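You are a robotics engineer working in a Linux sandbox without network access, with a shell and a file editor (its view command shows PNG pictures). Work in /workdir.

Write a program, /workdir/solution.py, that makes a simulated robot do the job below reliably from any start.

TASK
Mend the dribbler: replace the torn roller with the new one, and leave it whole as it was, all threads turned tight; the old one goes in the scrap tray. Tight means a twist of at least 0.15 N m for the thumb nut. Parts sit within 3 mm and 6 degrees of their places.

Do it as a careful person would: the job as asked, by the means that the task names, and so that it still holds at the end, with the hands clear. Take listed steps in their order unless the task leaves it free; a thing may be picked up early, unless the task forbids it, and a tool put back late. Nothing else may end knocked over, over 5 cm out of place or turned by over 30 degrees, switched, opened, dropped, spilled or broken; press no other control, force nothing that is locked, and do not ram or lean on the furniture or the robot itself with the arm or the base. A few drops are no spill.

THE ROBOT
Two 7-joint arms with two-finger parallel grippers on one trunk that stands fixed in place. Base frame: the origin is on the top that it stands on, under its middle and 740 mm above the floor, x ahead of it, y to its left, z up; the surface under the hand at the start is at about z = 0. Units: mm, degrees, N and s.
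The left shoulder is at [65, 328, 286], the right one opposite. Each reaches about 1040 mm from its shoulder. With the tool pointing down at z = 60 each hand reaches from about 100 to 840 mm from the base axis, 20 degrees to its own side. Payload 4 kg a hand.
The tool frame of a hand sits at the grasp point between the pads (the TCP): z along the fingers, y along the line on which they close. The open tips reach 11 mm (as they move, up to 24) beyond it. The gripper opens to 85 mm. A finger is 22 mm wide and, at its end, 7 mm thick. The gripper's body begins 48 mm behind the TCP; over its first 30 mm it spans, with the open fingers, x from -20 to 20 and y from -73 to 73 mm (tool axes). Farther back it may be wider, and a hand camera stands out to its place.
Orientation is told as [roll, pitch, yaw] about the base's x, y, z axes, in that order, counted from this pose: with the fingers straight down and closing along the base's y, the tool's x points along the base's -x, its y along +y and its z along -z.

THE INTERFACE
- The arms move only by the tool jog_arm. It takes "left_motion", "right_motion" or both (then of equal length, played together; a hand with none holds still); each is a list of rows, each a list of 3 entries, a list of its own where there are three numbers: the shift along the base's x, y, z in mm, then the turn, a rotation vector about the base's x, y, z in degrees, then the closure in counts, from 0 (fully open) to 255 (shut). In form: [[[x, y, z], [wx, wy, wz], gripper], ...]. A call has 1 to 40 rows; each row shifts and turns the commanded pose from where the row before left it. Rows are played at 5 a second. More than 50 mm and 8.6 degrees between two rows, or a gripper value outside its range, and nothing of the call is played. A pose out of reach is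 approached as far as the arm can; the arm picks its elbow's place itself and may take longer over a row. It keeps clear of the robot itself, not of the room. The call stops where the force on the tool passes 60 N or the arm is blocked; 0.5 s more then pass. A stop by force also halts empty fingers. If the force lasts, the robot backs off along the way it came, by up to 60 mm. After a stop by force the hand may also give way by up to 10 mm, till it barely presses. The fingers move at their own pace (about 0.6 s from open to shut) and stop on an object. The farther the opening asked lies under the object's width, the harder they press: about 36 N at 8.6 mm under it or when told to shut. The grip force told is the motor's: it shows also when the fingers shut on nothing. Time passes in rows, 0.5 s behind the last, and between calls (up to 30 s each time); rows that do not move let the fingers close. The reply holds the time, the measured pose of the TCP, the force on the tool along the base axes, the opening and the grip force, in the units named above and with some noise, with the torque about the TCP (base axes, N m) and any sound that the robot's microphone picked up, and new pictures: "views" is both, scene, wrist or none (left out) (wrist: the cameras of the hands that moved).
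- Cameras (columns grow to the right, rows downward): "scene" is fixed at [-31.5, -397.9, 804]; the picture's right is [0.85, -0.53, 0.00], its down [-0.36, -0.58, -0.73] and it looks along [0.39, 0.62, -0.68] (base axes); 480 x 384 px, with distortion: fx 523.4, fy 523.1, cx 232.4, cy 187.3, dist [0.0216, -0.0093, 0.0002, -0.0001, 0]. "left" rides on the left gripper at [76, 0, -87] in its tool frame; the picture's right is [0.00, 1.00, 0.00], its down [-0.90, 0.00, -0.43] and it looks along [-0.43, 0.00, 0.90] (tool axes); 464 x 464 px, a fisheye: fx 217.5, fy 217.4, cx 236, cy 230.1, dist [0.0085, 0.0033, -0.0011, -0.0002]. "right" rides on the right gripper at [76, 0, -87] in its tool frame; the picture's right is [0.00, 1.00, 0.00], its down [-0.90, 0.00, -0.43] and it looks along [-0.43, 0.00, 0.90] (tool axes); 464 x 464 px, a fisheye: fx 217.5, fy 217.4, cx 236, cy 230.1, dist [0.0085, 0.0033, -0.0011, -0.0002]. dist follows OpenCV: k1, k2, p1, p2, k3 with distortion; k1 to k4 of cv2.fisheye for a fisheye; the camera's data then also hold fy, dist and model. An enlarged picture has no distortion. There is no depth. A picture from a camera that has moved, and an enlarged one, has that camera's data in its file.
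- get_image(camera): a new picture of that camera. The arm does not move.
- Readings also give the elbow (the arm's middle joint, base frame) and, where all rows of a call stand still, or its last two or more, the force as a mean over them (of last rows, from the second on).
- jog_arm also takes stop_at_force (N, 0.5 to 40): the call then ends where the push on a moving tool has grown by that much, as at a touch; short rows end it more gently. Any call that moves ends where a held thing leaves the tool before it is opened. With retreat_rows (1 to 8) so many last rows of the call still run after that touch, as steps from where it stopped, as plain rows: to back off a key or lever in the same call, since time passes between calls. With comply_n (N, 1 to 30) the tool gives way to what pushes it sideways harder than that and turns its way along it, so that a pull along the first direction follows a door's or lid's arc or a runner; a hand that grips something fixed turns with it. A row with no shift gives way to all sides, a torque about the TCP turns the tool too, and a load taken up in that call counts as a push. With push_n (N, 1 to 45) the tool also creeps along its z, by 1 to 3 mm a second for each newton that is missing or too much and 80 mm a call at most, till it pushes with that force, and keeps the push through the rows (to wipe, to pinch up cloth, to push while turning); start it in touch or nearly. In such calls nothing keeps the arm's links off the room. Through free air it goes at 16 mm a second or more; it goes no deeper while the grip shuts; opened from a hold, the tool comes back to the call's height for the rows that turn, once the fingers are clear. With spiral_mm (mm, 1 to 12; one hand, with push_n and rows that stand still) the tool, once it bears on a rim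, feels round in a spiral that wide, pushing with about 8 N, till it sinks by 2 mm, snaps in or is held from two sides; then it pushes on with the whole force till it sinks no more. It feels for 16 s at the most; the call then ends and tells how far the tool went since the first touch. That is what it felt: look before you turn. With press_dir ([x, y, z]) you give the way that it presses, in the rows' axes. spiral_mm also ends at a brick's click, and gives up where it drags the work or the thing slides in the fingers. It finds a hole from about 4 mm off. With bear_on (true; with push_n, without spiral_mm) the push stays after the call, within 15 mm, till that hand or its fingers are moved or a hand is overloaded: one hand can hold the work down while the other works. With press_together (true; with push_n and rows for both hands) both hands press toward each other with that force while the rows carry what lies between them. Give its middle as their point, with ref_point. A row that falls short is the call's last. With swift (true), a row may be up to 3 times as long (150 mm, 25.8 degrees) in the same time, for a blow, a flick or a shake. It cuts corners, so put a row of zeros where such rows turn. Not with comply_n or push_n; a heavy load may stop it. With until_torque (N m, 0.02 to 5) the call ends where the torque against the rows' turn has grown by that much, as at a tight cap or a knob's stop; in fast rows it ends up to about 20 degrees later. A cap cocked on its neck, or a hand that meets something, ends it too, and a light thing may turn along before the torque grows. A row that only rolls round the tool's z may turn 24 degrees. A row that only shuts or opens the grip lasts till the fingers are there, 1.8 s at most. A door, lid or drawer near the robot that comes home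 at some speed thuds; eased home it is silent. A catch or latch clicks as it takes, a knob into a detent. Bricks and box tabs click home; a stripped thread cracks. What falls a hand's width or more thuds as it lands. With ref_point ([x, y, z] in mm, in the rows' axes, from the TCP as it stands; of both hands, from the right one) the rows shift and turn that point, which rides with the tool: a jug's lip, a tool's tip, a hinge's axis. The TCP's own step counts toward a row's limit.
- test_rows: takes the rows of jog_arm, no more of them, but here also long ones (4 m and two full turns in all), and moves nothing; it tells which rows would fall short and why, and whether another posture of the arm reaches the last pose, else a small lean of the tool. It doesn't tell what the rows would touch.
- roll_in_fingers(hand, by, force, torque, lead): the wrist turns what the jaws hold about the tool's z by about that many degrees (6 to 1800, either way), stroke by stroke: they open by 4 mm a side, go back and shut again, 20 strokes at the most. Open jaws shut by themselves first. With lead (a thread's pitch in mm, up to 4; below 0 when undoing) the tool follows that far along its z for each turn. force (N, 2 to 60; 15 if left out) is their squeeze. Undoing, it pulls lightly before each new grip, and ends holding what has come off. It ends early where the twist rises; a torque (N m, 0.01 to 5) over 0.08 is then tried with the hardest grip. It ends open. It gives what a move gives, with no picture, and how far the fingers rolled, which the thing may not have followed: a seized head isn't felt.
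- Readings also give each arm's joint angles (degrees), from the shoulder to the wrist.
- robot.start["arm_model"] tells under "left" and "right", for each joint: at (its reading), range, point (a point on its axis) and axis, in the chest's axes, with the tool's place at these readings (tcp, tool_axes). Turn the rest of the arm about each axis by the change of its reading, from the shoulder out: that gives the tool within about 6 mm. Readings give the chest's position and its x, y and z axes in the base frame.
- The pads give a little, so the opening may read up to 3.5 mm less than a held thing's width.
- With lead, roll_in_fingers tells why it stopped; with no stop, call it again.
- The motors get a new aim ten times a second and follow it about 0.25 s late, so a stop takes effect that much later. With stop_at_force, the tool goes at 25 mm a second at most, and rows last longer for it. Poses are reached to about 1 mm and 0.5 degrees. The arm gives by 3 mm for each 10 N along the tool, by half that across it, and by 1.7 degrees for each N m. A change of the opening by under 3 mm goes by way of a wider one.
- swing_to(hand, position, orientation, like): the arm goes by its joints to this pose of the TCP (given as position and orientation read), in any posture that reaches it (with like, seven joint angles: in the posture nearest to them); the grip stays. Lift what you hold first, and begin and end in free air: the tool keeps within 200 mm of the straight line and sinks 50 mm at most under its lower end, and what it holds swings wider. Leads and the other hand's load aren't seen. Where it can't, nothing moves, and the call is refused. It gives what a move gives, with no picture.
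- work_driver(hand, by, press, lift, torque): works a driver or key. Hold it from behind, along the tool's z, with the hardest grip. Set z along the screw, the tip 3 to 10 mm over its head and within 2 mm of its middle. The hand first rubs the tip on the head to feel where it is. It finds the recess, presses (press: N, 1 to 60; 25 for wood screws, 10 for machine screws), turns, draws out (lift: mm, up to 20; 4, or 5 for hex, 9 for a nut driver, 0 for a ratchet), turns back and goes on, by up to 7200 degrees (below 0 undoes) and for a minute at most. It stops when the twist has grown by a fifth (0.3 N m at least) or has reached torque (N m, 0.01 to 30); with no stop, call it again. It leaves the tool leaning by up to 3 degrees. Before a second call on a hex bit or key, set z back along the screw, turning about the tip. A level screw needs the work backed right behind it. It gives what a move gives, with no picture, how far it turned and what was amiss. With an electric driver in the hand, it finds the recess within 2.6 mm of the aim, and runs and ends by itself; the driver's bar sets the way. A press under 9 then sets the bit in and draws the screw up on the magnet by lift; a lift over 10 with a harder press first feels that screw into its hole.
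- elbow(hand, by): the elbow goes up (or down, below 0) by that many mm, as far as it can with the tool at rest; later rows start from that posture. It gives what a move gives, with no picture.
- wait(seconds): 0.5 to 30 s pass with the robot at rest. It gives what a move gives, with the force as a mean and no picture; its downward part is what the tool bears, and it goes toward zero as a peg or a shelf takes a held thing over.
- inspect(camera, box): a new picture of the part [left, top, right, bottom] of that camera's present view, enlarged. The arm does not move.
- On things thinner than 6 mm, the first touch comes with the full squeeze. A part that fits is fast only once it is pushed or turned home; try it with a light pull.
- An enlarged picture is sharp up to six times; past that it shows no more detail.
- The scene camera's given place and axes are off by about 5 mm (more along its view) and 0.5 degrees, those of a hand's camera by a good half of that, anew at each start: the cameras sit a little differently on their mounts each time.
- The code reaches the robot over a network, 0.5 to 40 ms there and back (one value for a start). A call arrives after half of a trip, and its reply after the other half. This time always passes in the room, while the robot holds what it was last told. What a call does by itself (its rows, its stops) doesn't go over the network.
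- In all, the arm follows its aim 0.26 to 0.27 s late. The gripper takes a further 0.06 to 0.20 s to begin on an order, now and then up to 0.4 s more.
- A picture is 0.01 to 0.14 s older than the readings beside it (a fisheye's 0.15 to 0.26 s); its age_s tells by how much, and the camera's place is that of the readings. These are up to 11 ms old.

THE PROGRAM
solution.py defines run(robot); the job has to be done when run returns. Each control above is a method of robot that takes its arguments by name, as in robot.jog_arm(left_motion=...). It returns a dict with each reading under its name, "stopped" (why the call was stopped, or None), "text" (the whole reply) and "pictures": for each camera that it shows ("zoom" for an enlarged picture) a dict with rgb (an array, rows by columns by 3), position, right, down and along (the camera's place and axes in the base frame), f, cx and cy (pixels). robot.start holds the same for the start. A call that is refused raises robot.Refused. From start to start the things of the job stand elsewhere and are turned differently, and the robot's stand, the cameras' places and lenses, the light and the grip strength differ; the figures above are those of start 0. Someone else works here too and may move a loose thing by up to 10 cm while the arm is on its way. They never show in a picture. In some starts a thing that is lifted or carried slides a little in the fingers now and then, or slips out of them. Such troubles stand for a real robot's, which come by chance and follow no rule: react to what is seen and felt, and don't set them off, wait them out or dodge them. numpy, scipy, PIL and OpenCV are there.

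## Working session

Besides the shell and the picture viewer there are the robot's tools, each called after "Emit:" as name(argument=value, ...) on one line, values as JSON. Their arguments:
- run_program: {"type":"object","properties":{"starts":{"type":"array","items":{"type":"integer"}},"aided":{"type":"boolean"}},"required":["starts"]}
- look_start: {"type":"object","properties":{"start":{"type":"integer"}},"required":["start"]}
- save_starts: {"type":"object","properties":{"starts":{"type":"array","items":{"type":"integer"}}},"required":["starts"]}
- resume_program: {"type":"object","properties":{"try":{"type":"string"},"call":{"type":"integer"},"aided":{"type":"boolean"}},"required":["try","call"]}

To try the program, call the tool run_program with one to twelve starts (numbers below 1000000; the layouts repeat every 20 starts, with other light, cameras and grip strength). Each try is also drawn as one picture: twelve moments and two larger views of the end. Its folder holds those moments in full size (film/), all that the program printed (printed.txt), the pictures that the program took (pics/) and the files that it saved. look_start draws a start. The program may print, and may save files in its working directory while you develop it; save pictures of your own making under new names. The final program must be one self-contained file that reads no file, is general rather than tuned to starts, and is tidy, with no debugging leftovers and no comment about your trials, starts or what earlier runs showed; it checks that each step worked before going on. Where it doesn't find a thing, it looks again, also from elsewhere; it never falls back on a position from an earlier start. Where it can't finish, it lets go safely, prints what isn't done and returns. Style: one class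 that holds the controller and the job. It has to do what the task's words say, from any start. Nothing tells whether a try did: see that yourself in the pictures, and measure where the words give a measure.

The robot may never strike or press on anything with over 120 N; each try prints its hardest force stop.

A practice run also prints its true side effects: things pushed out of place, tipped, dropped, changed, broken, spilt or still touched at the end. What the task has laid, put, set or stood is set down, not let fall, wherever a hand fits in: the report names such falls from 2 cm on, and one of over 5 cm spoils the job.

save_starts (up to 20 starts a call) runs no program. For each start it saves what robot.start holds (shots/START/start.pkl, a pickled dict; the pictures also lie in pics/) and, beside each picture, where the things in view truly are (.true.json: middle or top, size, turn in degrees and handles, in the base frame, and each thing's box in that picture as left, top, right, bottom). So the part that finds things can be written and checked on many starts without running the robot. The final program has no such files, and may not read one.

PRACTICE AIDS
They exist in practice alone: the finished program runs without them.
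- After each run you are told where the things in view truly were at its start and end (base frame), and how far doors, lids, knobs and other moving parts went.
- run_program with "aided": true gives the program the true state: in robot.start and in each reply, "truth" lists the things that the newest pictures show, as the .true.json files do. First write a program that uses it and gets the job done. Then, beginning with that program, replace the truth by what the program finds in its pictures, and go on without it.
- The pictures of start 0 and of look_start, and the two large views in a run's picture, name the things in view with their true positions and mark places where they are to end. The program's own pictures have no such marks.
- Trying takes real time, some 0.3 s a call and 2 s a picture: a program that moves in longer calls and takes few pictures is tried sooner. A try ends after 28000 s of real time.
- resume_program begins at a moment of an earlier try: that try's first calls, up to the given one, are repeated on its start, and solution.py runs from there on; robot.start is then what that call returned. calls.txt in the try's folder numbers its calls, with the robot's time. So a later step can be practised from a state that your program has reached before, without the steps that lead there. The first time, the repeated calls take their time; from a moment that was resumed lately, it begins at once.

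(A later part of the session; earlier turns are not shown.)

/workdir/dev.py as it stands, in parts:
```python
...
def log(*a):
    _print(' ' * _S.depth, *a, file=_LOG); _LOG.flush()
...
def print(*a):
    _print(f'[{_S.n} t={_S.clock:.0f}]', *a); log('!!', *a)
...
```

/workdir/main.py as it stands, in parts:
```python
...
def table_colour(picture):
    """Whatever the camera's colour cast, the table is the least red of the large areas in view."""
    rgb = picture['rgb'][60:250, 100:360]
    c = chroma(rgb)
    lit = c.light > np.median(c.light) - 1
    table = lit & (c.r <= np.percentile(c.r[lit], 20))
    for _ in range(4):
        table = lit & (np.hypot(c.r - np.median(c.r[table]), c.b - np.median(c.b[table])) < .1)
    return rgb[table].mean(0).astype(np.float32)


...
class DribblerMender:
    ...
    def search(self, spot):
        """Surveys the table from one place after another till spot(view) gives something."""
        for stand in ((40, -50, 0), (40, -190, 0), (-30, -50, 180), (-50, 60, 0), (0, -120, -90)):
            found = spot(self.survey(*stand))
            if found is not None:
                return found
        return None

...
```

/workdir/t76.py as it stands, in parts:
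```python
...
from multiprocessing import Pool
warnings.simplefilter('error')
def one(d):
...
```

```bash
cd /workdir && sed -i "s/warnings.simplefilter('error')/warnings.simplefilter('error',RuntimeWarning)/" t76.py && cat >> t76.py <<'EOF'
import cv2
bad=[r for r in R if r[1]=='right' and (r[3] in (0,-1) or r[4] in (0,-1))]
ims=[]
for r in bad:
    print(r[0],r[3],r[4],round(r[5]))
    im=cv2.imread(r[0]+'/pics/000_right.png')[:300]; cv2.putText(im,f'{r[0][6:]} {r[3]} {r[4]}',(5,20),0,.6,(255,255,255),2); ims.append(im)
ims+=[ims[0]*0]*(-len(ims)%4)
cv2.imwrite('m.png',np.vstack([np.hstack(ims[k:k+4]) for k in range(0,len(ims),4)]))
EOF
OMP_NUM_THREADS=1 python3 t76.py 2>&1 | tail -16
```

```text
left tray found 202 missed 15 wrong 3
neither []
shots/12 1 0 142
shots/212 1 0 168
shots/222 1 0 150
shots/242 1 0 156
shots/252 1 0 161
shots/262 1 -1 159
shots/272 1 0 164
shots/282 1 -1 162
shots/312 0 1 147
shots/332 1 0 156
shots/342 0 1 168
shots/352 0 1 178
shots/362 0 1 175
shots/372 1 0 162
```

View /workdir/m.png

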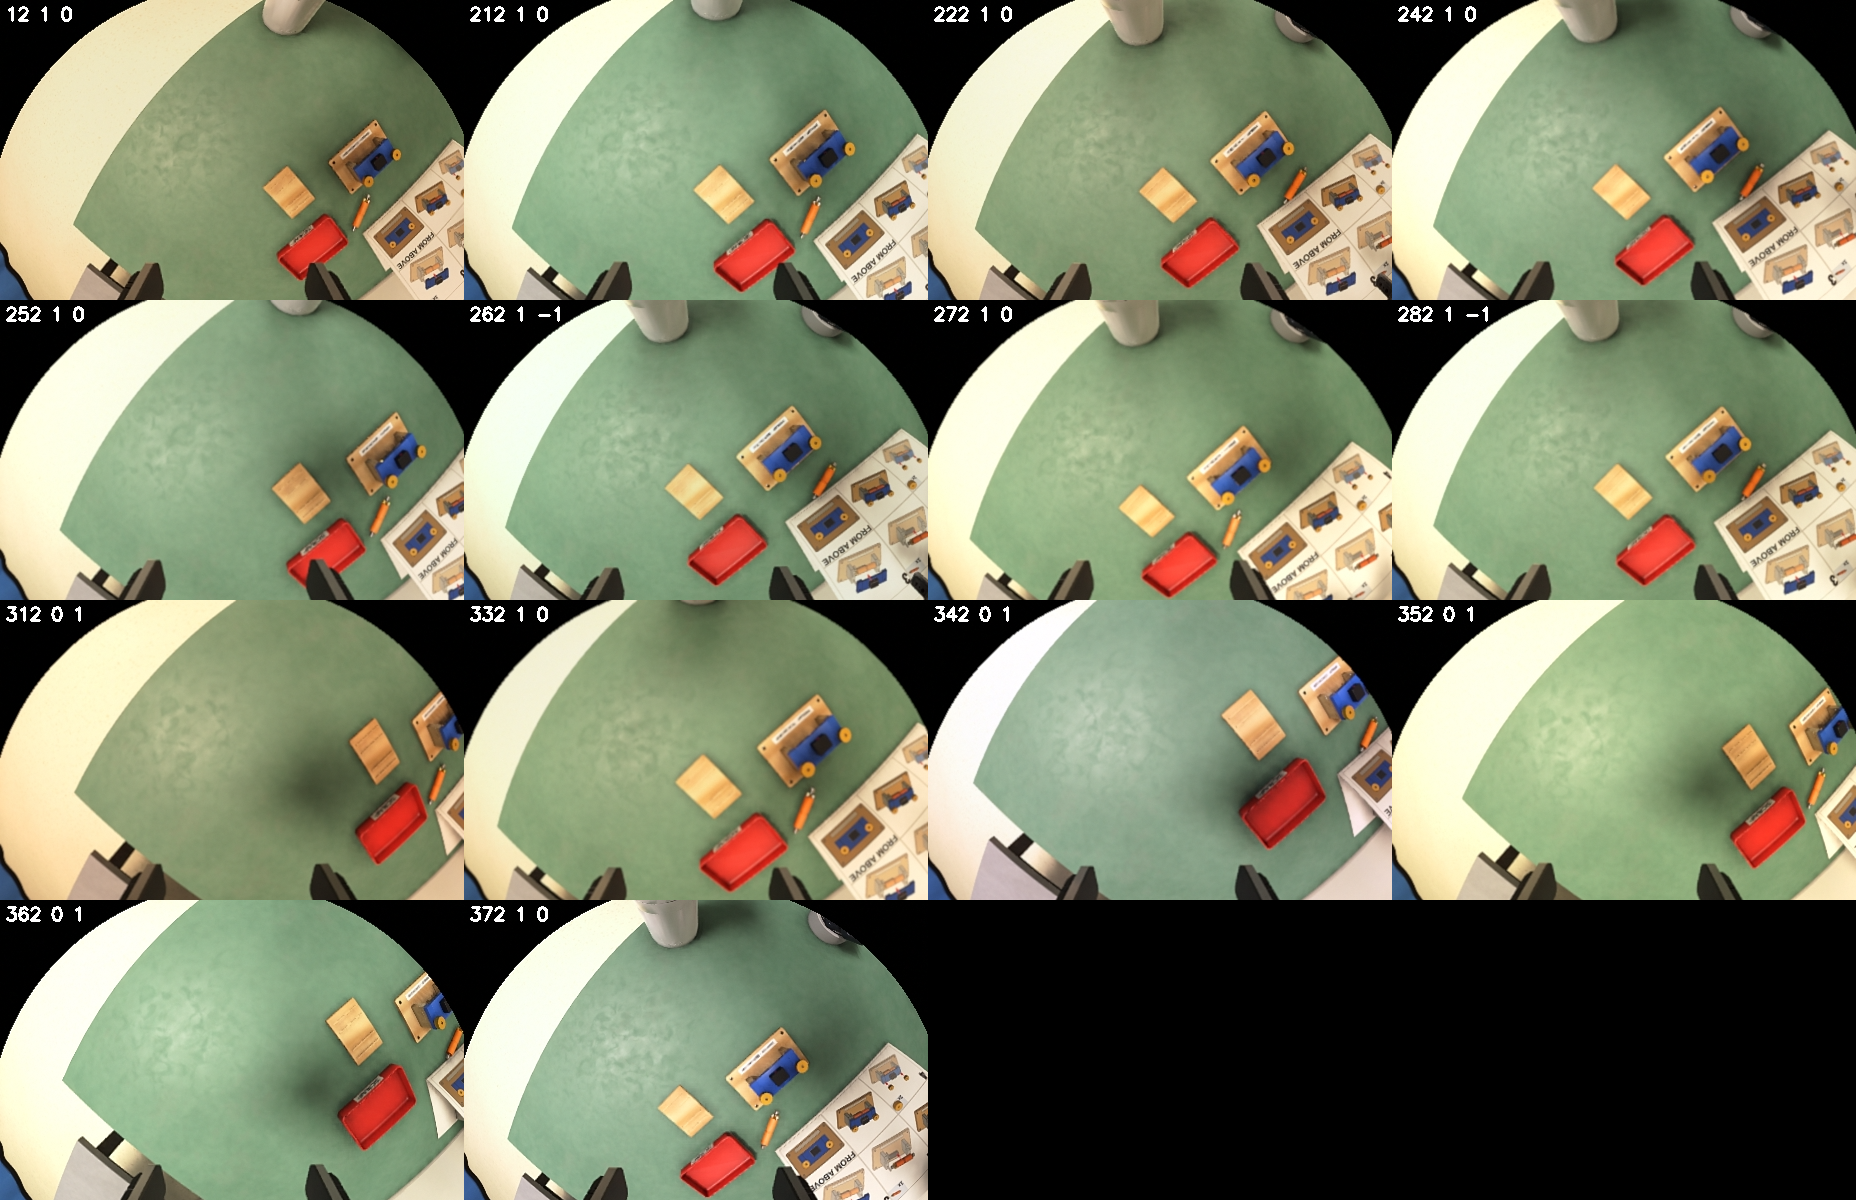

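```bash
cd /workdir && sed -i 's/np.percentile(c.r\[lit\], 20)/np.percentile(c.r[lit], 15)/' main.py && OMP_NUM_THREADS=1 python3 t76.py 2>&1 | head -6 && cp main.py main_v11.py && cp main.py solution.py && awk 'length>120' solution.py | wc -l && grep -c table_tint solution.py; md5sum solution.py
```

```text
tint diff [0.00365307 0.00962451 0.01285577 0.01659609] green [101.83777618 124.44297485 141.26650238 158.95718994 220.46607971]
right dribbler found 216 missed 4 wrong 0
right tray found 210 missed 8 wrong 2
left dribbler found 216 missed 4 wrong 0
left tray found 202 missed 15 wrong 3
neither []
0
0
9277ebb8009a6da43e2f31137fc0e8bc  solution.py
```

Emit:
run_program(starts=[80,81,82,83,84,85,86,87,88,89,90,91])

```text
start 80: the program ran to its end; ended at 714 s after 370 calls; force stops 0; side effects: none; picture: runs/059_start80/film.png
truly, at the start (base frame, mm): new roller middle [471.0, 82.0, 9.0], turned 40.0 degrees; bearing bridge middle [360.0, 100.0, 58.0], turned -90.0 degrees; thumb nut middle [372.0, 146.0, 62.0], turned -90.0 degrees; thumb nut middle [372.0, 54.0, 62.0], turned -90.0 degrees; torn roller middle [349.0, 100.0, 40.0], turned -90.0 degrees; scrap top [445.0, -135.0, 4.0], turned -90.0 degrees; leaflet middle [612.0, 300.0, 133.0], turned -91.0 degrees; scrap tray middle [445.0, -135.0, 15.0], turned -90.0 degrees; roller rest middle [300.0, -90.0, 6.0], turned -90.0 degrees
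truly, at the end (base frame, mm): new roller middle [349.0, 101.0, 40.0], turned -90.0 degrees; bearing bridge middle [360.0, 99.0, 58.0], turned -90.0 degrees; thumb nut middle [372.0, 146.0, 62.0], turned -128.0 degrees; thumb nut middle [372.0, 54.0, 62.0], turned -104.0 degrees; torn roller middle [445.0, -136.0, 13.0], turned -90.0 degrees; scrap top [445.0, -135.0, 4.0], turned -90.0 degrees; leaflet middle [612.0, 300.0, 133.0], turned -91.0 degrees; roller rest middle [300.0, -90.0, 6.0], turned -90.0 degrees; scrap tray middle [445.0, -135.0, 15.0], turned -90.0 degrees
The dribbler is mended.

start 81: the program ran to its end; ended at 702 s after 375 calls; force stops 0; side effects: none; picture: runs/059_start81/film.png
truly, at the start (base frame, mm): new roller middle [228.0, 89.0, 9.0], turned 142.0 degrees; bearing bridge middle [360.0, 100.0, 58.0], turned -90.0 degrees; thumb nut middle [372.0, 146.0, 62.0], turned -90.0 degrees; thumb nut middle [372.0, 54.0, 62.0], turned -90.0 degrees; torn roller middle [349.0, 100.0, 40.0], turned -90.0 degrees; scrap top [445.0, -135.0, 4.0], turned -90.0 degrees; leaflet middle [560.0, 250.0, 133.0], turned -98.0 degrees; scrap tray middle [445.0, -135.0, 15.0], turned -90.0 degrees; roller rest middle [183.0, -25.0, 6.0], turned -99.0 degrees
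truly, at the end (base frame, mm): new roller middle [349.0, 100.0, 40.0], turned -90.0 degrees; bearing bridge middle [359.0, 100.0, 58.0], turned -90.0 degrees; thumb nut middle [372.0, 146.0, 62.0], turned -120.0 degrees; thumb nut middle [372.0, 54.0, 62.0], turned -123.0 degrees; torn roller middle [442.0, -134.0, 13.0], turned -90.0 degrees; scrap top [445.0, -135.0, 4.0], turned -90.0 degrees; leaflet middle [560.0, 250.0, 133.0], turned -98.0 degrees; roller rest middle [183.0, -25.0, 6.0], turned -99.0 degrees; scrap tray middle [445.0, -135.0, 15.0], turned -90.0 degrees
The dribbler is mended.

start 82: the program ran to its end; ended at 787 s after 430 calls; force stops 0; side effects: none; picture: runs/059_start82/film.png
truly, at the start (base frame, mm): new roller middle [382.0, 10.0, 9.0], turned 153.0 degrees; bearing bridge middle [325.0, -99.0, 58.0], turned -45.0 degrees; thumb nut middle [301.0, -58.0, 62.0], turned -45.0 degrees; thumb nut middle [366.0, -123.0, 62.0], turned -45.0 degrees; torn roller middle [318.0, -107.0, 40.0], turned -45.0 degrees; scrap top [552.0, -205.0, 4.0], turned -45.0 degrees; leaflet middle [424.0, 151.0, 133.0], turned -51.0 degrees; roller rest middle [417.0, -276.0, 6.0], turned -45.0 degrees; scrap tray middle [552.0, -205.0, 15.0], turned -45.0 degrees
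truly, at the end (base frame, mm): new roller middle [317.0, -107.0, 40.0], turned -45.0 degrees; bearing bridge middle [325.0, -100.0, 58.0], turned -45.0 degrees; thumb nut middle [366.0, -123.0, 62.0], turned 176.0 degrees; thumb nut middle [301.0, -58.0, 62.0], turned -140.0 degrees; torn roller middle [553.0, -205.0, 13.0], turned -45.0 degrees; scrap top [552.0, -205.0, 4.0], turned -45.0 degrees; leaflet middle [424.0, 151.0, 133.0], turned -51.0 degrees; roller rest middle [417.0, -276.0, 6.0], turned -45.0 degrees; scrap tray middle [552.0, -205.0, 15.0], turned -45.0 degrees
Trying again: the new roller has moved.
Trying again: the new roller had strayed out of reach.
The dribbler is mended.

start 83: the program ran to its end; ended at 714 s after 378 calls; force stops 0; side effects: none; picture: runs/059_start83/film.png
truly, at the start (base frame, mm): new roller middle [425.0, 90.0, 9.0], turned -101.0 degrees; bearing bridge middle [360.0, 100.0, 58.0], turned -90.0 degrees; thumb nut middle [372.0, 146.0, 62.0], turned -90.0 degrees; thumb nut middle [372.0, 54.0, 62.0], turned -90.0 degrees; torn roller middle [349.0, 100.0, 40.0], turned -90.0 degrees; scrap top [445.0, -135.0, 4.0], turned -90.0 degrees; scrap tray middle [445.0, -135.0, 15.0], turned -90.0 degrees; leaflet middle [586.0, 189.0, 133.0], turned -83.0 degrees; roller rest middle [300.0, -90.0, 6.0], turned -90.0 degrees
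truly, at the end (base frame, mm): new roller middle [349.0, 101.0, 40.0], turned -90.0 degrees; bearing bridge middle [359.0, 100.0, 58.0], turned -90.0 degrees; thumb nut middle [372.0, 146.0, 62.0], turned -133.0 degrees; thumb nut middle [372.0, 54.0, 62.0], turned -137.0 degrees; torn roller middle [447.0, -134.0, 13.0], turned -90.0 degrees; scrap top [445.0, -135.0, 4.0], turned -90.0 degrees; leaflet middle [586.0, 189.0, 133.0], turned -83.0 degrees; roller rest middle [300.0, -90.0, 6.0], turned -90.0 degrees; scrap tray middle [445.0, -135.0, 15.0], turned -90.0 degrees
The dribbler is mended.

start 84: the program ran to its end; ended at 694 s after 372 calls; force stops 0; side effects: none; picture: runs/059_start84/film.png
truly, at the start (base frame, mm): new roller middle [244.0, 30.0, 9.0], turned -95.0 degrees; bearing bridge middle [360.0, 100.0, 58.0], turned -90.0 degrees; thumb nut middle [372.0, 146.0, 62.0], turned -90.0 degrees; thumb nut middle [372.0, 54.0, 62.0], turned -90.0 degrees; torn roller middle [349.0, 100.0, 40.0], turned -90.0 degrees; scrap top [445.0, -135.0, 4.0], turned -90.0 degrees; scrap tray middle [445.0, -135.0, 15.0], turned -90.0 degrees; leaflet middle [552.0, 204.0, 133.0], turned -98.0 degrees; roller rest middle [300.0, -90.0, 6.0], turned -90.0 degrees
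truly, at the end (base frame, mm): new roller middle [349.0, 101.0, 40.0], turned -90.0 degrees; bearing bridge middle [359.0, 99.0, 58.0], turned -90.0 degrees; thumb nut middle [372.0, 146.0, 62.0], turned -142.0 degrees; thumb nut middle [372.0, 54.0, 62.0], turned -137.0 degrees; torn roller middle [442.0, -134.0, 13.0], turned -90.0 degrees; scrap top [445.0, -135.0, 4.0], turned -90.0 degrees; leaflet middle [552.0, 204.0, 133.0], turned -98.0 degrees; roller rest middle [300.0, -90.0, 6.0], turned -90.0 degrees; scrap tray middle [445.0, -135.0, 15.0], turned -90.0 degrees
The dribbler is mended.

start 85: the program ran to its end; ended at 714 s after 383 calls; force stops 0; side effects: none; picture: runs/059_start85/film.png
truly, at the start (base frame, mm): new roller middle [380.0, -40.0, 9.0], turned -10.0 degrees; bearing bridge middle [360.0, 100.0, 58.0], turned -90.0 degrees; thumb nut middle [372.0, 146.0, 62.0], turned -90.0 degrees; thumb nut middle [372.0, 54.0, 62.0], turned -90.0 degrees; torn roller middle [349.0, 100.0, 40.0], turned -90.0 degrees; scrap top [445.0, -135.0, 4.0], turned -90.0 degrees; leaflet middle [522.0, 305.0, 133.0], turned -95.0 degrees; scrap tray middle [445.0, -135.0, 15.0], turned -90.0 degrees; roller rest middle [300.0, -90.0, 6.0], turned -90.0 degrees
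truly, at the end (base frame, mm): new roller middle [349.0, 101.0, 40.0], turned -90.0 degrees; bearing bridge middle [361.0, 99.0, 58.0], turned -90.0 degrees; thumb nut middle [372.0, 146.0, 62.0], turned -125.0 degrees; thumb nut middle [372.0, 54.0, 62.0], turned -132.0 degrees; torn roller middle [442.0, -135.0, 13.0], turned -90.0 degrees; scrap top [445.0, -135.0, 4.0], turned -90.0 degrees; leaflet middle [522.0, 305.0, 133.0], turned -95.0 degrees; roller rest middle [300.0, -90.0, 6.0], turned -90.0 degrees; scrap tray middle [445.0, -135.0, 15.0], turned -90.0 degrees
The dribbler is mended.

start 86: the program ran to its end; ended at 704 s after 385 calls; force stops 0; side effects: none; picture: runs/059_start86/film.png
truly, at the start (base frame, mm): new roller middle [426.0, 26.0, 15.0], turned 8.0 degrees; bearing bridge middle [360.0, 100.0, 58.0], turned -90.0 degrees; thumb nut middle [372.0, 146.0, 62.0], turned -90.0 degrees; thumb nut middle [372.0, 54.0, 62.0], turned -90.0 degrees; torn roller middle [349.0, 100.0, 40.0], turned -90.0 degrees; scrap top [445.0, -135.0, 4.0], turned -90.0 degrees; scrap tray middle [445.0, -135.0, 15.0], turned -90.0 degrees; roller rest middle [300.0, -90.0, 6.0], turned -90.0 degrees; leaflet middle [608.0, 244.0, 133.0], turned -84.0 degrees
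truly, at the end (base frame, mm): new roller middle [349.0, 101.0, 40.0], turned -90.0 degrees; bearing bridge middle [361.0, 100.0, 58.0], turned -90.0 degrees; thumb nut middle [372.0, 146.0, 62.0], turned -126.0 degrees; thumb nut middle [372.0, 54.0, 62.0], turned -123.0 degrees; torn roller middle [444.0, -135.0, 13.0], turned -90.0 degrees; scrap top [446.0, -135.0, 4.0], turned -90.0 degrees; leaflet middle [608.0, 244.0, 133.0], turned -84.0 degrees; roller rest middle [300.0, -90.0, 6.0], turned -90.0 degrees; scrap tray middle [446.0, -135.0, 15.0], turned -90.0 degrees
The dribbler is mended.

start 87: the program ran to its end; ended at 738 s after 396 calls; force stops 0; side effects: none; picture: runs/059_start87/film.png
truly, at the start (base frame, mm): new roller middle [204.0, -78.0, 9.0], turned 53.0 degrees; bearing bridge middle [360.0, 100.0, 58.0], turned -90.0 degrees; thumb nut middle [372.0, 146.0, 62.0], turned -90.0 degrees; thumb nut middle [372.0, 54.0, 62.0], turned -90.0 degrees; torn roller middle [349.0, 100.0, 40.0], turned -90.0 degrees; scrap top [445.0, -135.0, 4.0], turned -90.0 degrees; leaflet middle [580.0, 276.0, 133.0], turned -80.0 degrees; scrap tray middle [445.0, -135.0, 15.0], turned -90.0 degrees; roller rest middle [300.0, -90.0, 6.0], turned -90.0 degrees
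truly, at the end (base frame, mm): new roller middle [349.0, 100.0, 40.0], turned -90.0 degrees; bearing bridge middle [361.0, 100.0, 58.0], turned -90.0 degrees; thumb nut middle [372.0, 146.0, 62.0], turned -128.0 degrees; thumb nut middle [372.0, 54.0, 62.0], turned -109.0 degrees; torn roller middle [442.0, -134.0, 13.0], turned -90.0 degrees; scrap top [445.0, -135.0, 4.0], turned -90.0 degrees; leaflet middle [580.0, 276.0, 133.0], turned -80.0 degrees; roller rest middle [300.0, -90.0, 6.0], turned -90.0 degrees; scrap tray middle [445.0, -135.0, 15.0], turned -90.0 degrees
The dribbler is mended.

start 88: the program ran to its end; ended at 777 s after 426 calls; force stops 0; side effects: none; picture: runs/059_start88/film.png
truly, at the start (base frame, mm): new roller middle [428.0, 157.0, 9.0], turned -68.0 degrees; bearing bridge middle [360.0, 100.0, 58.0], turned -90.0 degrees; thumb nut middle [372.0, 146.0, 62.0], turned -90.0 degrees; thumb nut middle [372.0, 54.0, 62.0], turned -90.0 degrees; torn roller middle [349.0, 100.0, 40.0], turned -90.0 degrees; scrap top [445.0, -135.0, 4.0], turned -90.0 degrees; roller rest middle [300.0, -90.0, 6.0], turned -90.0 degrees; scrap tray middle [445.0, -135.0, 15.0], turned -90.0 degrees; leaflet middle [625.0, 126.0, 133.0], turned -89.0 degrees
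truly, at the end (base frame, mm): new roller middle [349.0, 101.0, 40.0], turned -90.0 degrees; bearing bridge middle [361.0, 100.0, 58.0], turned -90.0 degrees; thumb nut middle [372.0, 146.0, 62.0], turned -128.0 degrees; thumb nut middle [372.0, 54.0, 62.0], turned -118.0 degrees; torn roller middle [447.0, -134.0, 13.0], turned -90.0 degrees; scrap top [445.0, -135.0, 4.0], turned -90.0 degrees; leaflet middle [625.0, 126.0, 133.0], turned -89.0 degrees; roller rest middle [300.0, -90.0, 6.0], turned -90.0 degrees; scrap tray middle [445.0, -135.0, 15.0], turned -90.0 degrees
Trying again: the new roller has moved.
The dribbler is mended.

start 89: the program ran to its end; ended at 800 s after 443 calls; force stops 0; side effects: none; picture: runs/059_start89/film.png
truly, at the start (base frame, mm): new roller middle [207.0, 133.0, 9.0], turned 114.0 degrees; bearing bridge middle [360.0, 100.0, 58.0], turned -90.0 degrees; thumb nut middle [372.0, 146.0, 62.0], turned -90.0 degrees; thumb nut middle [372.0, 54.0, 62.0], turned -90.0 degrees; torn roller middle [349.0, 100.0, 40.0], turned -90.0 degrees; scrap top [445.0, -135.0, 4.0], turned -90.0 degrees; leaflet middle [535.0, 278.0, 133.0], turned -91.0 degrees; roller rest middle [300.0, -90.0, 6.0], turned -90.0 degrees; scrap tray middle [445.0, -135.0, 15.0], turned -90.0 degrees
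truly, at the end (base frame, mm): new roller middle [350.0, 100.0, 40.0], turned -90.0 degrees; bearing bridge middle [359.0, 101.0, 58.0], turned -90.0 degrees; thumb nut middle [372.0, 54.0, 62.0], turned -177.0 degrees; thumb nut middle [372.0, 146.0, 62.0], turned -150.0 degrees; torn roller middle [444.0, -134.0, 13.0], turned -90.0 degrees; scrap top [445.0, -135.0, 4.0], turned -90.0 degrees; leaflet middle [535.0, 278.0, 133.0], turned -91.0 degrees; roller rest middle [300.0, -90.0, 6.0], turned -90.0 degrees; scrap tray middle [445.0, -135.0, 15.0], turned -90.0 degrees
Trying again: the thumb nut slipped out of the fingers.
Trying again: the thumb nut slipped out of the fingers.
The dribbler is mended.

start 90: the program ran to its end; ended at 696 s after 372 calls; force stops 0; side effects: none; picture: runs/059_start90/film.png
truly, at the start (base frame, mm): new roller middle [320.0, 86.0, 18.0], turned 84.0 degrees; bearing bridge middle [360.0, 100.0, 58.0], turned -90.0 degrees; thumb nut middle [372.0, 146.0, 62.0], turned -90.0 degrees; thumb nut middle [372.0, 54.0, 62.0], turned -90.0 degrees; torn roller middle [349.0, 100.0, 40.0], turned -90.0 degrees; scrap top [445.0, -135.0, 4.0], turned -90.0 degrees; leaflet middle [534.0, 278.0, 133.0], turned -87.0 degrees; scrap tray middle [445.0, -135.0, 15.0], turned -90.0 degrees; roller rest middle [300.0, -90.0, 6.0], turned -90.0 degrees
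truly, at the end (base frame, mm): new roller middle [349.0, 101.0, 40.0], turned -90.0 degrees; bearing bridge middle [361.0, 100.0, 58.0], turned -90.0 degrees; thumb nut middle [372.0, 146.0, 62.0], turned -129.0 degrees; thumb nut middle [372.0, 54.0, 62.0], turned -132.0 degrees; torn roller middle [448.0, -134.0, 13.0], turned -90.0 degrees; scrap top [445.0, -135.0, 4.0], turned -90.0 degrees; leaflet middle [534.0, 278.0, 133.0], turned -87.0 degrees; roller rest middle [300.0, -90.0, 6.0], turned -90.0 degrees; scrap tray middle [445.0, -135.0, 15.0], turned -90.0 degrees
The dribbler is mended.

start 91: the program ran to its end; ended at 809 s after 460 calls; force stops 0; side effects: none; picture: runs/059_start91/film.png
truly, at the start (base frame, mm): new roller middle [461.0, -8.0, 9.0], turned -95.0 degrees; bearing bridge middle [360.0, 100.0, 58.0], turned -90.0 degrees; thumb nut middle [372.0, 146.0, 62.0], turned -90.0 degrees; thumb nut middle [372.0, 54.0, 62.0], turned -90.0 degrees; torn roller middle [349.0, 100.0, 40.0], turned -90.0 degrees; scrap top [173.0, -97.0, 4.0], turned 91.0 degrees; leaflet middle [615.0, 177.0, 133.0], turned -88.0 degrees; roller rest middle [300.0, -90.0, 6.0], turned -90.0 degrees; scrap tray middle [173.0, -97.0, 15.0], turned 91.0 degrees
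truly, at the end (base frame, mm): new roller middle [349.0, 101.0, 40.0], turned -90.0 degrees; bearing bridge middle [360.0, 100.0, 58.0], turned -90.0 degrees; thumb nut middle [372.0, 54.0, 62.0], turned -114.0 degrees; thumb nut middle [372.0, 146.0, 62.0], turned 124.0 degrees; torn roller middle [175.0, -98.0, 13.0], turned -89.0 degrees; scrap top [173.0, -97.0, 4.0], turned 91.0 degrees; leaflet middle [615.0, 177.0, 133.0], turned -88.0 degrees; roller rest middle [300.0, -90.0, 6.0], turned -90.0 degrees; scrap tray middle [173.0, -97.0, 15.0], turned 91.0 degrees
Trying again: the thumb nut slipped out of the fingers.
Trying again: the new roller has moved.
The dribbler is mended.
```

```bash
cd /workdir && python3 - <<'EOF'
import glob,re,numpy as np
out=[]
for f in sorted(glob.glob('runs/058*/log.txt')):
    L=open(f).read().split('\n')
    for i,l in enumerate(L):
        if '> bears_twist' in l:
            m=[]
            for x in L[i+1:]:
                if x.strip().startswith('='): break
                k=re.search(r'M \[(.*?)\]',x)
                if k: m.append(float(k.group(1).split(',')[2]))
            out.append((f[9:-8],x.strip(),len(m),m[-4:]))
print(len(out),'nuts; mean of last 3 twists: min',min(np.mean(o[3][-3:]) for o in out).round(3),'max',max(np.mean(o[3][-3:]) for o in out).round(3), {o[1] for o in out})
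EOF
ls runs/059_start89/film | tail -4
```

```text
24 nuts; mean of last 3 twists: min 0.153 max 0.273 {'= True'}
08_465s.png
09_580s.png
10_760s.png
11_800s.png
```

View /workdir/runs/059_start89/film.png

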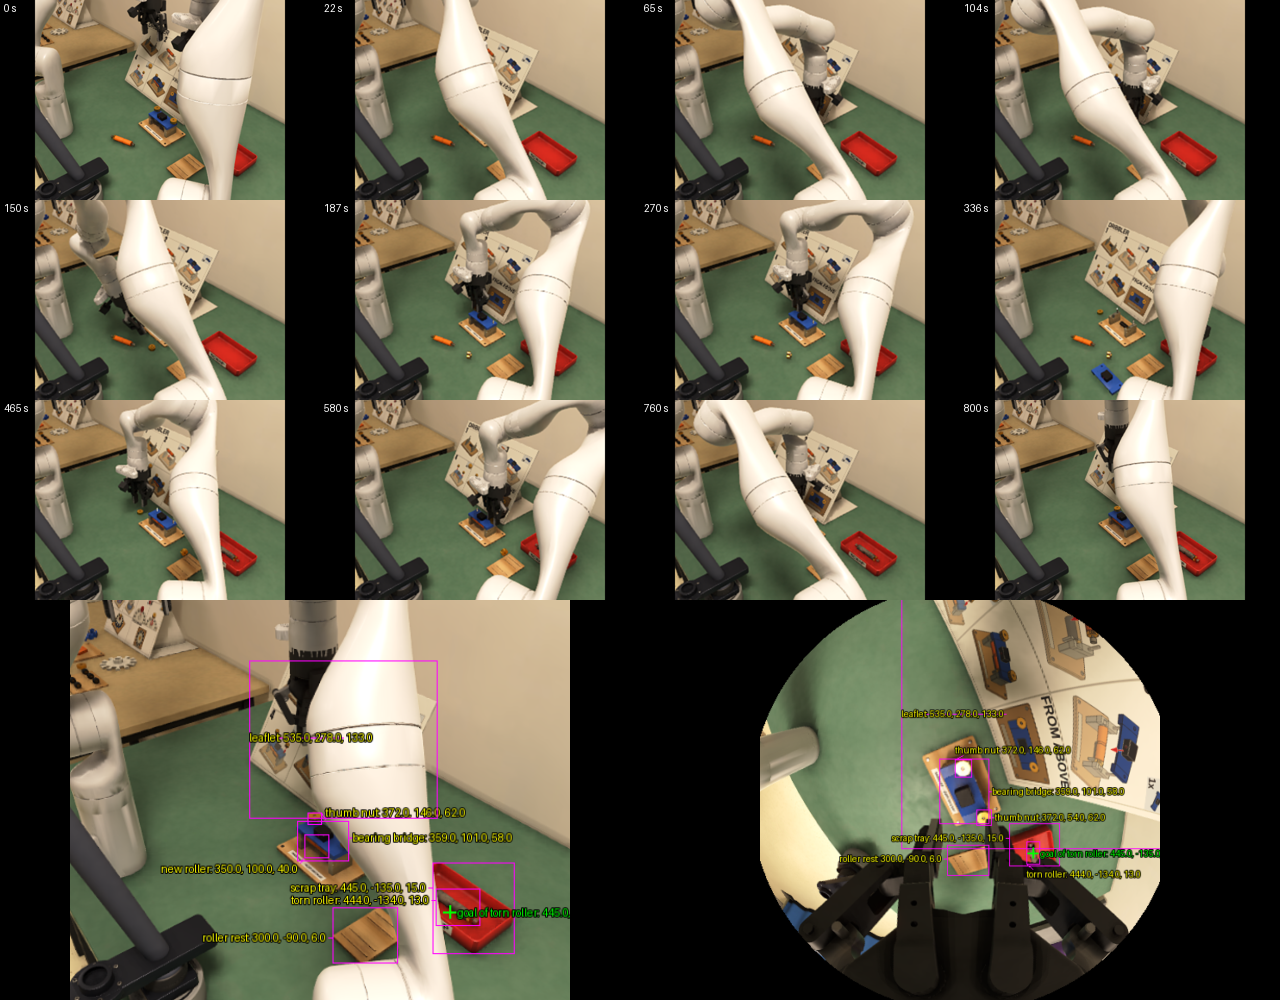

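```bash
cd /workdir && cat > t77.py <<'EOF'
import glob,re,numpy as np,sys
out=[]
for f in sorted(glob.glob('runs/*/log.txt')):
    if f<'runs/'+sys.argv[1]: continue
    L=open(f).read().split('\n')
    for i,l in enumerate(L):
        if '> bears_twist' in l:
            m=[];ff=0
            for x in L[i+1:]:
                if x.strip().startswith('='): break
                k=re.search(r'M \[(.*?)\]',x)
                if k: m.append(float(k.group(1).split(',')[2]))
                k=re.search(r' ff (\S+)',x)
                if k: ff=float(k.group(1))
            out.append((f[5:-8],x.strip(),ff,m[2:]))
print(len(out),'grip',min(o[2] for o in out if o[2]),max(o[2] for o in out))
for o in sorted(out,key=lambda o:np.mean(([0,0]+o[3])[-3:]))[:8]: print(*o)
print('long',[(o[0],o[2],np.mean(o[3][4:]).round(3)) for o in out if len(o[3])>10])
EOF
python3 t77.py 050
```

```text
72 grip 26.5 45.3
058_start74 = True 31.0 [0.18, 0.29]
051_start16 = True 38.4 [0.14, 0.33]
050_start201 = True 29.7 [0.24, 0.24]
050_start202 = True 29.4 [0.23, 0.26]
051_start47 = True 37.0 [0.17, 0.06, 0.03, 0.11, -0.03, 0.13, 0.11, 0.2, 0.15, 0.22, 0.21, 0.2, 0.15, 0.05, 0.2, 0.03, 0.03, -0.03, -0.01, 0.03, 0.17, 0.15, 0.27, 0.19, 0.25, 0.05]
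058_start350 = True 26.5 [0.29, 0.2]
051_start271 = True 29.4 [0.07, 0.14, 0.04, 0.24, 0.23]
050_start211 = True 39.9 [0.29, 0.24]
long [('050_start200', 36.9, np.float64(0.128)), ('050_start200', 37.1, np.float64(0.161)), ('050_start201', 29.1, np.float64(0.146)), ('050_start203', 35.4, np.float64(0.174)), ('050_start206', 40.0, np.float64(0.139)), ('050_start207', 37.0, np.float64(0.148)), ('050_start207', 37.4, np.float64(0.145)), ('050_start209', 26.7, np.float64(0.14)), ('050_start209', 27.2, np.float64(0.129)), ('050_start210', 44.7, np.float64(0.132)), ('051_start0', 35.6, np.float64(0.154)), ('051_start10', 37.2, np.float64(0.137)), ('051_start11', 43.9, np.float64(0.22)), ('051_start271', 29.9, np.float64(0.166)), ('051_start40', 39.8, np.float64(0.124)), ('051_start42', 36.3, np.float64(0.123)), ('051_start47', 37.0, np.float64(0.124)), ('058_start322', 33.0, np.float64(0.165)), ('058_start337', 28.1, np.float64(0.14)), ('058_start350', 27.1, np.float64(0.139)), ('058_start365', 35.0, np.float64(0.153)), ('058_start372', 33.6, np.float64(0.134)), ('058_start373', 40.1, np.float64(0.166)), ('058_start381', 34.1, np.float64(0.17))]
```

Emit:
run_program(starts=[92,93,94,95,96,97,98,99,100,101,102,103])

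```text
start 92: the program ran to its end; ended at 709 s after 375 calls; force stops 0; side effects: none; picture: runs/060_start92/film.png
truly, at the start (base frame, mm): new roller middle [493.0, -121.0, 9.0], turned 166.0 degrees; bearing bridge middle [361.0, -134.0, 58.0], turned -45.0 degrees; thumb nut middle [337.0, -93.0, 62.0], turned -45.0 degrees; thumb nut middle [402.0, -158.0, 62.0], turned -45.0 degrees; torn roller middle [353.0, -142.0, 40.0], turned -45.0 degrees; scrap top [587.0, -240.0, 4.0], turned -45.0 degrees; leaflet middle [468.0, 117.0, 133.0], turned -44.0 degrees; roller rest middle [453.0, -311.0, 6.0], turned -45.0 degrees; scrap tray middle [587.0, -240.0, 15.0], turned -45.0 degrees
truly, at the end (base frame, mm): new roller middle [352.0, -141.0, 40.0], turned -45.0 degrees; bearing bridge middle [361.0, -135.0, 58.0], turned -45.0 degrees; thumb nut middle [337.0, -93.0, 62.0], turned -67.0 degrees; thumb nut middle [402.0, -158.0, 62.0], turned 179.0 degrees; torn roller middle [585.0, -243.0, 13.0], turned -45.0 degrees; scrap top [587.0, -240.0, 4.0], turned -45.0 degrees; leaflet middle [468.0, 117.0, 133.0], turned -44.0 degrees; roller rest middle [453.0, -311.0, 6.0], turned -45.0 degrees; scrap tray middle [587.0, -240.0, 15.0], turned -45.0 degrees
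The dribbler is mended.

start 93: the program ran to its end; ended at 707 s after 370 calls; force stops 0; side effects: none; picture: runs/060_start93/film.png
truly, at the start (base frame, mm): new roller middle [326.0, -30.0, 9.0], turned -179.0 degrees; bearing bridge middle [360.0, 100.0, 58.0], turned -90.0 degrees; thumb nut middle [372.0, 146.0, 62.0], turned -90.0 degrees; thumb nut middle [372.0, 54.0, 62.0], turned -90.0 degrees; torn roller middle [349.0, 100.0, 40.0], turned -90.0 degrees; scrap top [445.0, -135.0, 4.0], turned -90.0 degrees; scrap tray middle [445.0, -135.0, 15.0], turned -90.0 degrees; leaflet middle [585.0, 185.0, 133.0], turned -85.0 degrees; roller rest middle [300.0, -90.0, 6.0], turned -90.0 degrees
truly, at the end (base frame, mm): new roller middle [349.0, 100.0, 40.0], turned -90.0 degrees; bearing bridge middle [361.0, 100.0, 58.0], turned -90.0 degrees; thumb nut middle [372.0, 146.0, 62.0], turned -124.0 degrees; thumb nut middle [372.0, 54.0, 62.0], turned -133.0 degrees; torn roller middle [446.0, -134.0, 13.0], turned -90.0 degrees; scrap top [445.0, -135.0, 4.0], turned -90.0 degrees; leaflet middle [585.0, 185.0, 133.0], turned -85.0 degrees; roller rest middle [300.0, -90.0, 6.0], turned -90.0 degrees; scrap tray middle [445.0, -135.0, 15.0], turned -90.0 degrees
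The dribbler is mended.

start 94: the program ran to its end; ended at 709 s after 381 calls; force stops 0; side effects: none; picture: runs/060_start94/film.png
truly, at the start (base frame, mm): new roller middle [200.0, -131.0, 9.0], turned -42.0 degrees; bearing bridge middle [360.0, 100.0, 58.0], turned -90.0 degrees; thumb nut middle [372.0, 146.0, 62.0], turned -90.0 degrees; thumb nut middle [372.0, 54.0, 62.0], turned -90.0 degrees; torn roller middle [349.0, 100.0, 40.0], turned -90.0 degrees; scrap top [445.0, -135.0, 4.0], turned -90.0 degrees; leaflet middle [534.0, 188.0, 133.0], turned -80.0 degrees; scrap tray middle [445.0, -135.0, 15.0], turned -90.0 degrees; roller rest middle [300.0, -90.0, 6.0], turned -90.0 degrees
truly, at the end (base frame, mm): new roller middle [349.0, 101.0, 40.0], turned -90.0 degrees; bearing bridge middle [361.0, 100.0, 58.0], turned -90.0 degrees; thumb nut middle [372.0, 146.0, 62.0], turned -124.0 degrees; thumb nut middle [372.0, 54.0, 62.0], turned -140.0 degrees; torn roller middle [448.0, -135.0, 13.0], turned -90.0 degrees; scrap top [445.0, -135.0, 4.0], turned -90.0 degrees; leaflet middle [534.0, 188.0, 133.0], turned -80.0 degrees; roller rest middle [300.0, -90.0, 6.0], turned -90.0 degrees; scrap tray middle [445.0, -135.0, 15.0], turned -90.0 degrees
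The dribbler is mended.

start 95: the program ran to its end; ended at 707 s after 382 calls; force stops 0; side effects: none; picture: runs/060_start95/film.png
truly, at the start (base frame, mm): new roller middle [179.0, 10.0, 9.0], turned -148.0 degrees; bearing bridge middle [360.0, 100.0, 58.0], turned -90.0 degrees; thumb nut middle [372.0, 146.0, 62.0], turned -90.0 degrees; thumb nut middle [372.0, 54.0, 62.0], turned -90.0 degrees; torn roller middle [349.0, 100.0, 40.0], turned -90.0 degrees; scrap top [445.0, -135.0, 4.0], turned -90.0 degrees; leaflet middle [578.0, 297.0, 133.0], turned -89.0 degrees; scrap tray middle [445.0, -135.0, 15.0], turned -90.0 degrees; roller rest middle [300.0, -90.0, 6.0], turned -90.0 degrees
truly, at the end (base frame, mm): new roller middle [349.0, 101.0, 40.0], turned -90.0 degrees; bearing bridge middle [360.0, 101.0, 58.0], turned -90.0 degrees; thumb nut middle [372.0, 146.0, 62.0], turned -129.0 degrees; thumb nut middle [372.0, 54.0, 62.0], turned -101.0 degrees; torn roller middle [443.0, -134.0, 13.0], turned -90.0 degrees; scrap top [445.0, -135.0, 4.0], turned -90.0 degrees; leaflet middle [578.0, 297.0, 133.0], turned -89.0 degrees; roller rest middle [300.0, -90.0, 6.0], turned -90.0 degrees; scrap tray middle [445.0, -135.0, 15.0], turned -90.0 degrees
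The dribbler is mended.

start 96: the program ran to its end; ended at 712 s after 387 calls; force stops 0; side effects: none; picture: runs/060_start96/film.png
truly, at the start (base frame, mm): new roller middle [395.0, -17.0, 9.0], turned -176.0 degrees; bearing bridge middle [360.0, 100.0, 58.0], turned -90.0 degrees; thumb nut middle [372.0, 146.0, 62.0], turned -90.0 degrees; thumb nut middle [372.0, 54.0, 62.0], turned -90.0 degrees; torn roller middle [349.0, 100.0, 40.0], turned -90.0 degrees; scrap top [445.0, -135.0, 4.0], turned -90.0 degrees; scrap tray middle [445.0, -135.0, 15.0], turned -90.0 degrees; roller rest middle [300.0, -90.0, 6.0], turned -90.0 degrees; leaflet middle [621.0, 119.0, 133.0], turned -90.0 degrees
truly, at the end (base frame, mm): new roller middle [350.0, 100.0, 40.0], turned -90.0 degrees; bearing bridge middle [359.0, 100.0, 58.0], turned -90.0 degrees; thumb nut middle [372.0, 146.0, 62.0], turned -124.0 degrees; thumb nut middle [372.0, 54.0, 62.0], turned -125.0 degrees; torn roller middle [446.0, -137.0, 13.0], turned -90.0 degrees; scrap top [445.0, -135.0, 4.0], turned -90.0 degrees; leaflet middle [621.0, 119.0, 133.0], turned -90.0 degrees; roller rest middle [300.0, -90.0, 6.0], turned -90.0 degrees; scrap tray middle [445.0, -135.0, 15.0], turned -90.0 degrees
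Trying again: the thumb nut slipped out of the fingers.
The dribbler is mended.

start 97: the program ran to its end; ended at 688 s after 383 calls; force stops 0; side effects: none; picture: runs/060_start97/film.png
truly, at the start (base frame, mm): new roller middle [395.0, 148.0, 9.0], turned -101.0 degrees; bearing bridge middle [310.0, 50.0, 58.0], turned -90.0 degrees; thumb nut middle [322.0, 96.0, 62.0], turned -90.0 degrees; thumb nut middle [322.0, 4.0, 62.0], turned -90.0 degrees; scrap top [395.0, -185.0, 4.0], turned -90.0 degrees; leaflet middle [543.0, 123.0, 133.0], turned -91.0 degrees; scrap tray middle [395.0, -185.0, 15.0], turned -90.0 degrees; roller rest middle [250.0, -140.0, 6.0], turned -90.0 degrees
truly, at the end (base frame, mm): new roller middle [299.0, 50.0, 40.0], turned -90.0 degrees; bearing bridge middle [309.0, 51.0, 58.0], turned -90.0 degrees; thumb nut middle [322.0, 96.0, 62.0], turned -139.0 degrees; thumb nut middle [322.0, 4.0, 62.0], turned -146.0 degrees; torn roller middle [391.0, -184.0, 13.0], turned -90.0 degrees; scrap top [395.0, -185.0, 4.0], turned -90.0 degrees; leaflet middle [543.0, 123.0, 133.0], turned -91.0 degrees; roller rest middle [250.0, -140.0, 6.0], turned -90.0 degrees; scrap tray middle [395.0, -185.0, 15.0], turned -90.0 degrees
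Trying again: the new roller has moved.
The dribbler is mended.

start 98: the program ran to its end; ended at 867 s after 492 calls; force stops 0; side effects: none; picture: runs/060_start98/film.png
truly, at the start (base frame, mm): new roller middle [169.0, -132.0, 9.0], turned 106.0 degrees; bearing bridge middle [360.0, 100.0, 58.0], turned -90.0 degrees; thumb nut middle [372.0, 146.0, 62.0], turned -90.0 degrees; thumb nut middle [372.0, 54.0, 62.0], turned -90.0 degrees; torn roller middle [349.0, 100.0, 40.0], turned -90.0 degrees; scrap top [445.0, -135.0, 4.0], turned -90.0 degrees; scrap tray middle [445.0, -135.0, 15.0], turned -90.0 degrees; leaflet middle [567.0, 242.0, 133.0], turned -97.0 degrees; roller rest middle [300.0, -90.0, 6.0], turned -90.0 degrees
truly, at the end (base frame, mm): new roller middle [349.0, 101.0, 40.0], turned -90.0 degrees; bearing bridge middle [361.0, 100.0, 58.0], turned -90.0 degrees; thumb nut middle [372.0, 146.0, 62.0], turned -148.0 degrees; thumb nut middle [372.0, 54.0, 62.0], turned -139.0 degrees; torn roller middle [442.0, -135.0, 13.0], turned -90.0 degrees; scrap top [445.0, -135.0, 4.0], turned -90.0 degrees; leaflet middle [567.0, 242.0, 133.0], turned -97.0 degrees; roller rest middle [300.0, -90.0, 6.0], turned -90.0 degrees; scrap tray middle [445.0, -135.0, 15.0], turned -90.0 degrees
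Trying again: the thumb nut slipped out of the fingers.
Trying again: the thumb nut has moved.
Trying again: the thumb nut has moved.
The dribbler is mended.

start 99: the program ran to its end; ended at 720 s after 383 calls; force stops 0; side effects: none; picture: runs/060_start99/film.png
truly, at the start (base frame, mm): new roller middle [335.0, 178.0, 18.0], turned 162.0 degrees; bearing bridge middle [360.0, 100.0, 58.0], turned -90.0 degrees; thumb nut middle [372.0, 146.0, 62.0], turned -90.0 degrees; thumb nut middle [372.0, 54.0, 62.0], turned -90.0 degrees; scrap top [445.0, -135.0, 4.0], turned -90.0 degrees; roller rest middle [300.0, -90.0, 6.0], turned -90.0 degrees; leaflet middle [549.0, 276.0, 133.0], turned -80.0 degrees; scrap tray middle [445.0, -135.0, 15.0], turned -90.0 degrees
truly, at the end (base frame, mm): new roller middle [349.0, 101.0, 40.0], turned -90.0 degrees; bearing bridge middle [361.0, 100.0, 58.0], turned -90.0 degrees; thumb nut middle [372.0, 146.0, 62.0], turned -129.0 degrees; thumb nut middle [372.0, 54.0, 62.0], turned -134.0 degrees; torn roller middle [447.0, -134.0, 13.0], turned -90.0 degrees; scrap top [445.0, -135.0, 4.0], turned -90.0 degrees; leaflet middle [549.0, 276.0, 133.0], turned -80.0 degrees; roller rest middle [300.0, -90.0, 6.0], turned -90.0 degrees; scrap tray middle [445.0, -135.0, 15.0], turned -90.0 degrees
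The dribbler is mended.

start 100: the program ran to its end; ended at 686 s after 359 calls; force stops 0; side effects: none; picture: runs/060_start100/film.png
truly, at the start (base frame, mm): new roller middle [471.0, 82.0, 9.0], turned 40.0 degrees; bearing bridge middle [360.0, 100.0, 58.0], turned -90.0 degrees; thumb nut middle [372.0, 146.0, 62.0], turned -90.0 degrees; thumb nut middle [372.0, 54.0, 62.0], turned -90.0 degrees; torn roller middle [349.0, 100.0, 40.0], turned -90.0 degrees; scrap top [445.0, -135.0, 4.0], turned -90.0 degrees; leaflet middle [612.0, 300.0, 133.0], turned -91.0 degrees; scrap tray middle [445.0, -135.0, 15.0], turned -90.0 degrees; roller rest middle [300.0, -90.0, 6.0], turned -90.0 degrees
truly, at the end (base frame, mm): new roller middle [349.0, 101.0, 40.0], turned -90.0 degrees; bearing bridge middle [359.0, 100.0, 58.0], turned -90.0 degrees; thumb nut middle [372.0, 146.0, 62.0], turned -122.0 degrees; thumb nut middle [372.0, 54.0, 62.0], turned -107.0 degrees; torn roller middle [448.0, -134.0, 13.0], turned -90.0 degrees; scrap top [445.0, -135.0, 4.0], turned -90.0 degrees; leaflet middle [612.0, 300.0, 133.0], turned -91.0 degrees; roller rest middle [300.0, -90.0, 6.0], turned -90.0 degrees; scrap tray middle [445.0, -135.0, 15.0], turned -90.0 degrees
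The dribbler is mended.

start 101: the program ran to its end; ended at 710 s after 381 calls; force stops 0; side effects: none; picture: runs/060_start101/film.png
truly, at the start (base frame, mm): new roller middle [228.0, 89.0, 9.0], turned 142.0 degrees; bearing bridge middle [360.0, 100.0, 58.0], turned -90.0 degrees; thumb nut middle [372.0, 146.0, 62.0], turned -90.0 degrees; thumb nut middle [372.0, 54.0, 62.0], turned -90.0 degrees; torn roller middle [349.0, 100.0, 40.0], turned -90.0 degrees; scrap top [445.0, -135.0, 4.0], turned -90.0 degrees; leaflet middle [560.0, 250.0, 133.0], turned -98.0 degrees; scrap tray middle [445.0, -135.0, 15.0], turned -90.0 degrees; roller rest middle [183.0, -25.0, 6.0], turned -99.0 degrees
truly, at the end (base frame, mm): new roller middle [350.0, 101.0, 40.0], turned -90.0 degrees; bearing bridge middle [360.0, 101.0, 58.0], turned -91.0 degrees; thumb nut middle [372.0, 146.0, 62.0], turned -128.0 degrees; thumb nut middle [372.0, 54.0, 62.0], turned -120.0 degrees; torn roller middle [445.0, -135.0, 13.0], turned -90.0 degrees; scrap top [445.0, -135.0, 4.0], turned -90.0 degrees; leaflet middle [560.0, 250.0, 133.0], turned -98.0 degrees; roller rest middle [183.0, -25.0, 6.0], turned -99.0 degrees; scrap tray middle [445.0, -135.0, 15.0], turned -90.0 degrees
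The dribbler is mended.

start 102: the program ran to its end; ended at 721 s after 368 calls; force stops 0; side effects: none; picture: runs/060_start102/film.png
truly, at the start (base frame, mm): new roller middle [382.0, 10.0, 9.0], turned 153.0 degrees; bearing bridge middle [325.0, -99.0, 58.0], turned -45.0 degrees; thumb nut middle [301.0, -58.0, 62.0], turned -45.0 degrees; thumb nut middle [366.0, -123.0, 62.0], turned -45.0 degrees; torn roller middle [318.0, -107.0, 40.0], turned -45.0 degrees; scrap top [552.0, -205.0, 4.0], turned -45.0 degrees; roller rest middle [417.0, -276.0, 6.0], turned -45.0 degrees; leaflet middle [424.0, 151.0, 133.0], turned -51.0 degrees; scrap tray middle [552.0, -205.0, 15.0], turned -45.0 degrees
truly, at the end (base frame, mm): new roller middle [318.0, -107.0, 40.0], turned -45.0 degrees; bearing bridge middle [325.0, -99.0, 58.0], turned -45.0 degrees; thumb nut middle [366.0, -123.0, 62.0], turned 176.0 degrees; thumb nut middle [301.0, -58.0, 62.0], turned -16.0 degrees; torn roller middle [552.0, -206.0, 13.0], turned -45.0 degrees; scrap top [552.0, -205.0, 4.0], turned -45.0 degrees; leaflet middle [424.0, 151.0, 133.0], turned -51.0 degrees; roller rest middle [417.0, -276.0, 6.0], turned -45.0 degrees; scrap tray middle [552.0, -205.0, 15.0], turned -45.0 degrees
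The dribbler is mended.

start 103: the program ran to its end; ended at 744 s after 400 calls; force stops 0; side effects: none; picture: runs/060_start103/film.png
truly, at the start (base frame, mm): new roller middle [425.0, 90.0, 9.0], turned -101.0 degrees; bearing bridge middle [360.0, 100.0, 58.0], turned -90.0 degrees; thumb nut middle [372.0, 146.0, 62.0], turned -90.0 degrees; thumb nut middle [372.0, 54.0, 62.0], turned -90.0 degrees; torn roller middle [349.0, 100.0, 40.0], turned -90.0 degrees; scrap top [445.0, -135.0, 4.0], turned -90.0 degrees; leaflet middle [586.0, 189.0, 133.0], turned -83.0 degrees; scrap tray middle [445.0, -135.0, 15.0], turned -90.0 degrees; roller rest middle [300.0, -90.0, 6.0], turned -90.0 degrees
truly, at the end (base frame, mm): new roller middle [349.0, 101.0, 40.0], turned -90.0 degrees; bearing bridge middle [359.0, 100.0, 58.0], turned -90.0 degrees; thumb nut middle [372.0, 146.0, 62.0], turned -124.0 degrees; thumb nut middle [372.0, 54.0, 62.0], turned -141.0 degrees; torn roller middle [444.0, -136.0, 13.0], turned -90.0 degrees; scrap top [445.0, -135.0, 4.0], turned -90.0 degrees; leaflet middle [586.0, 189.0, 133.0], turned -83.0 degrees; roller rest middle [300.0, -90.0, 6.0], turned -90.0 degrees; scrap tray middle [445.0, -135.0, 15.0], turned -90.0 degrees
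The dribbler is mended.
```

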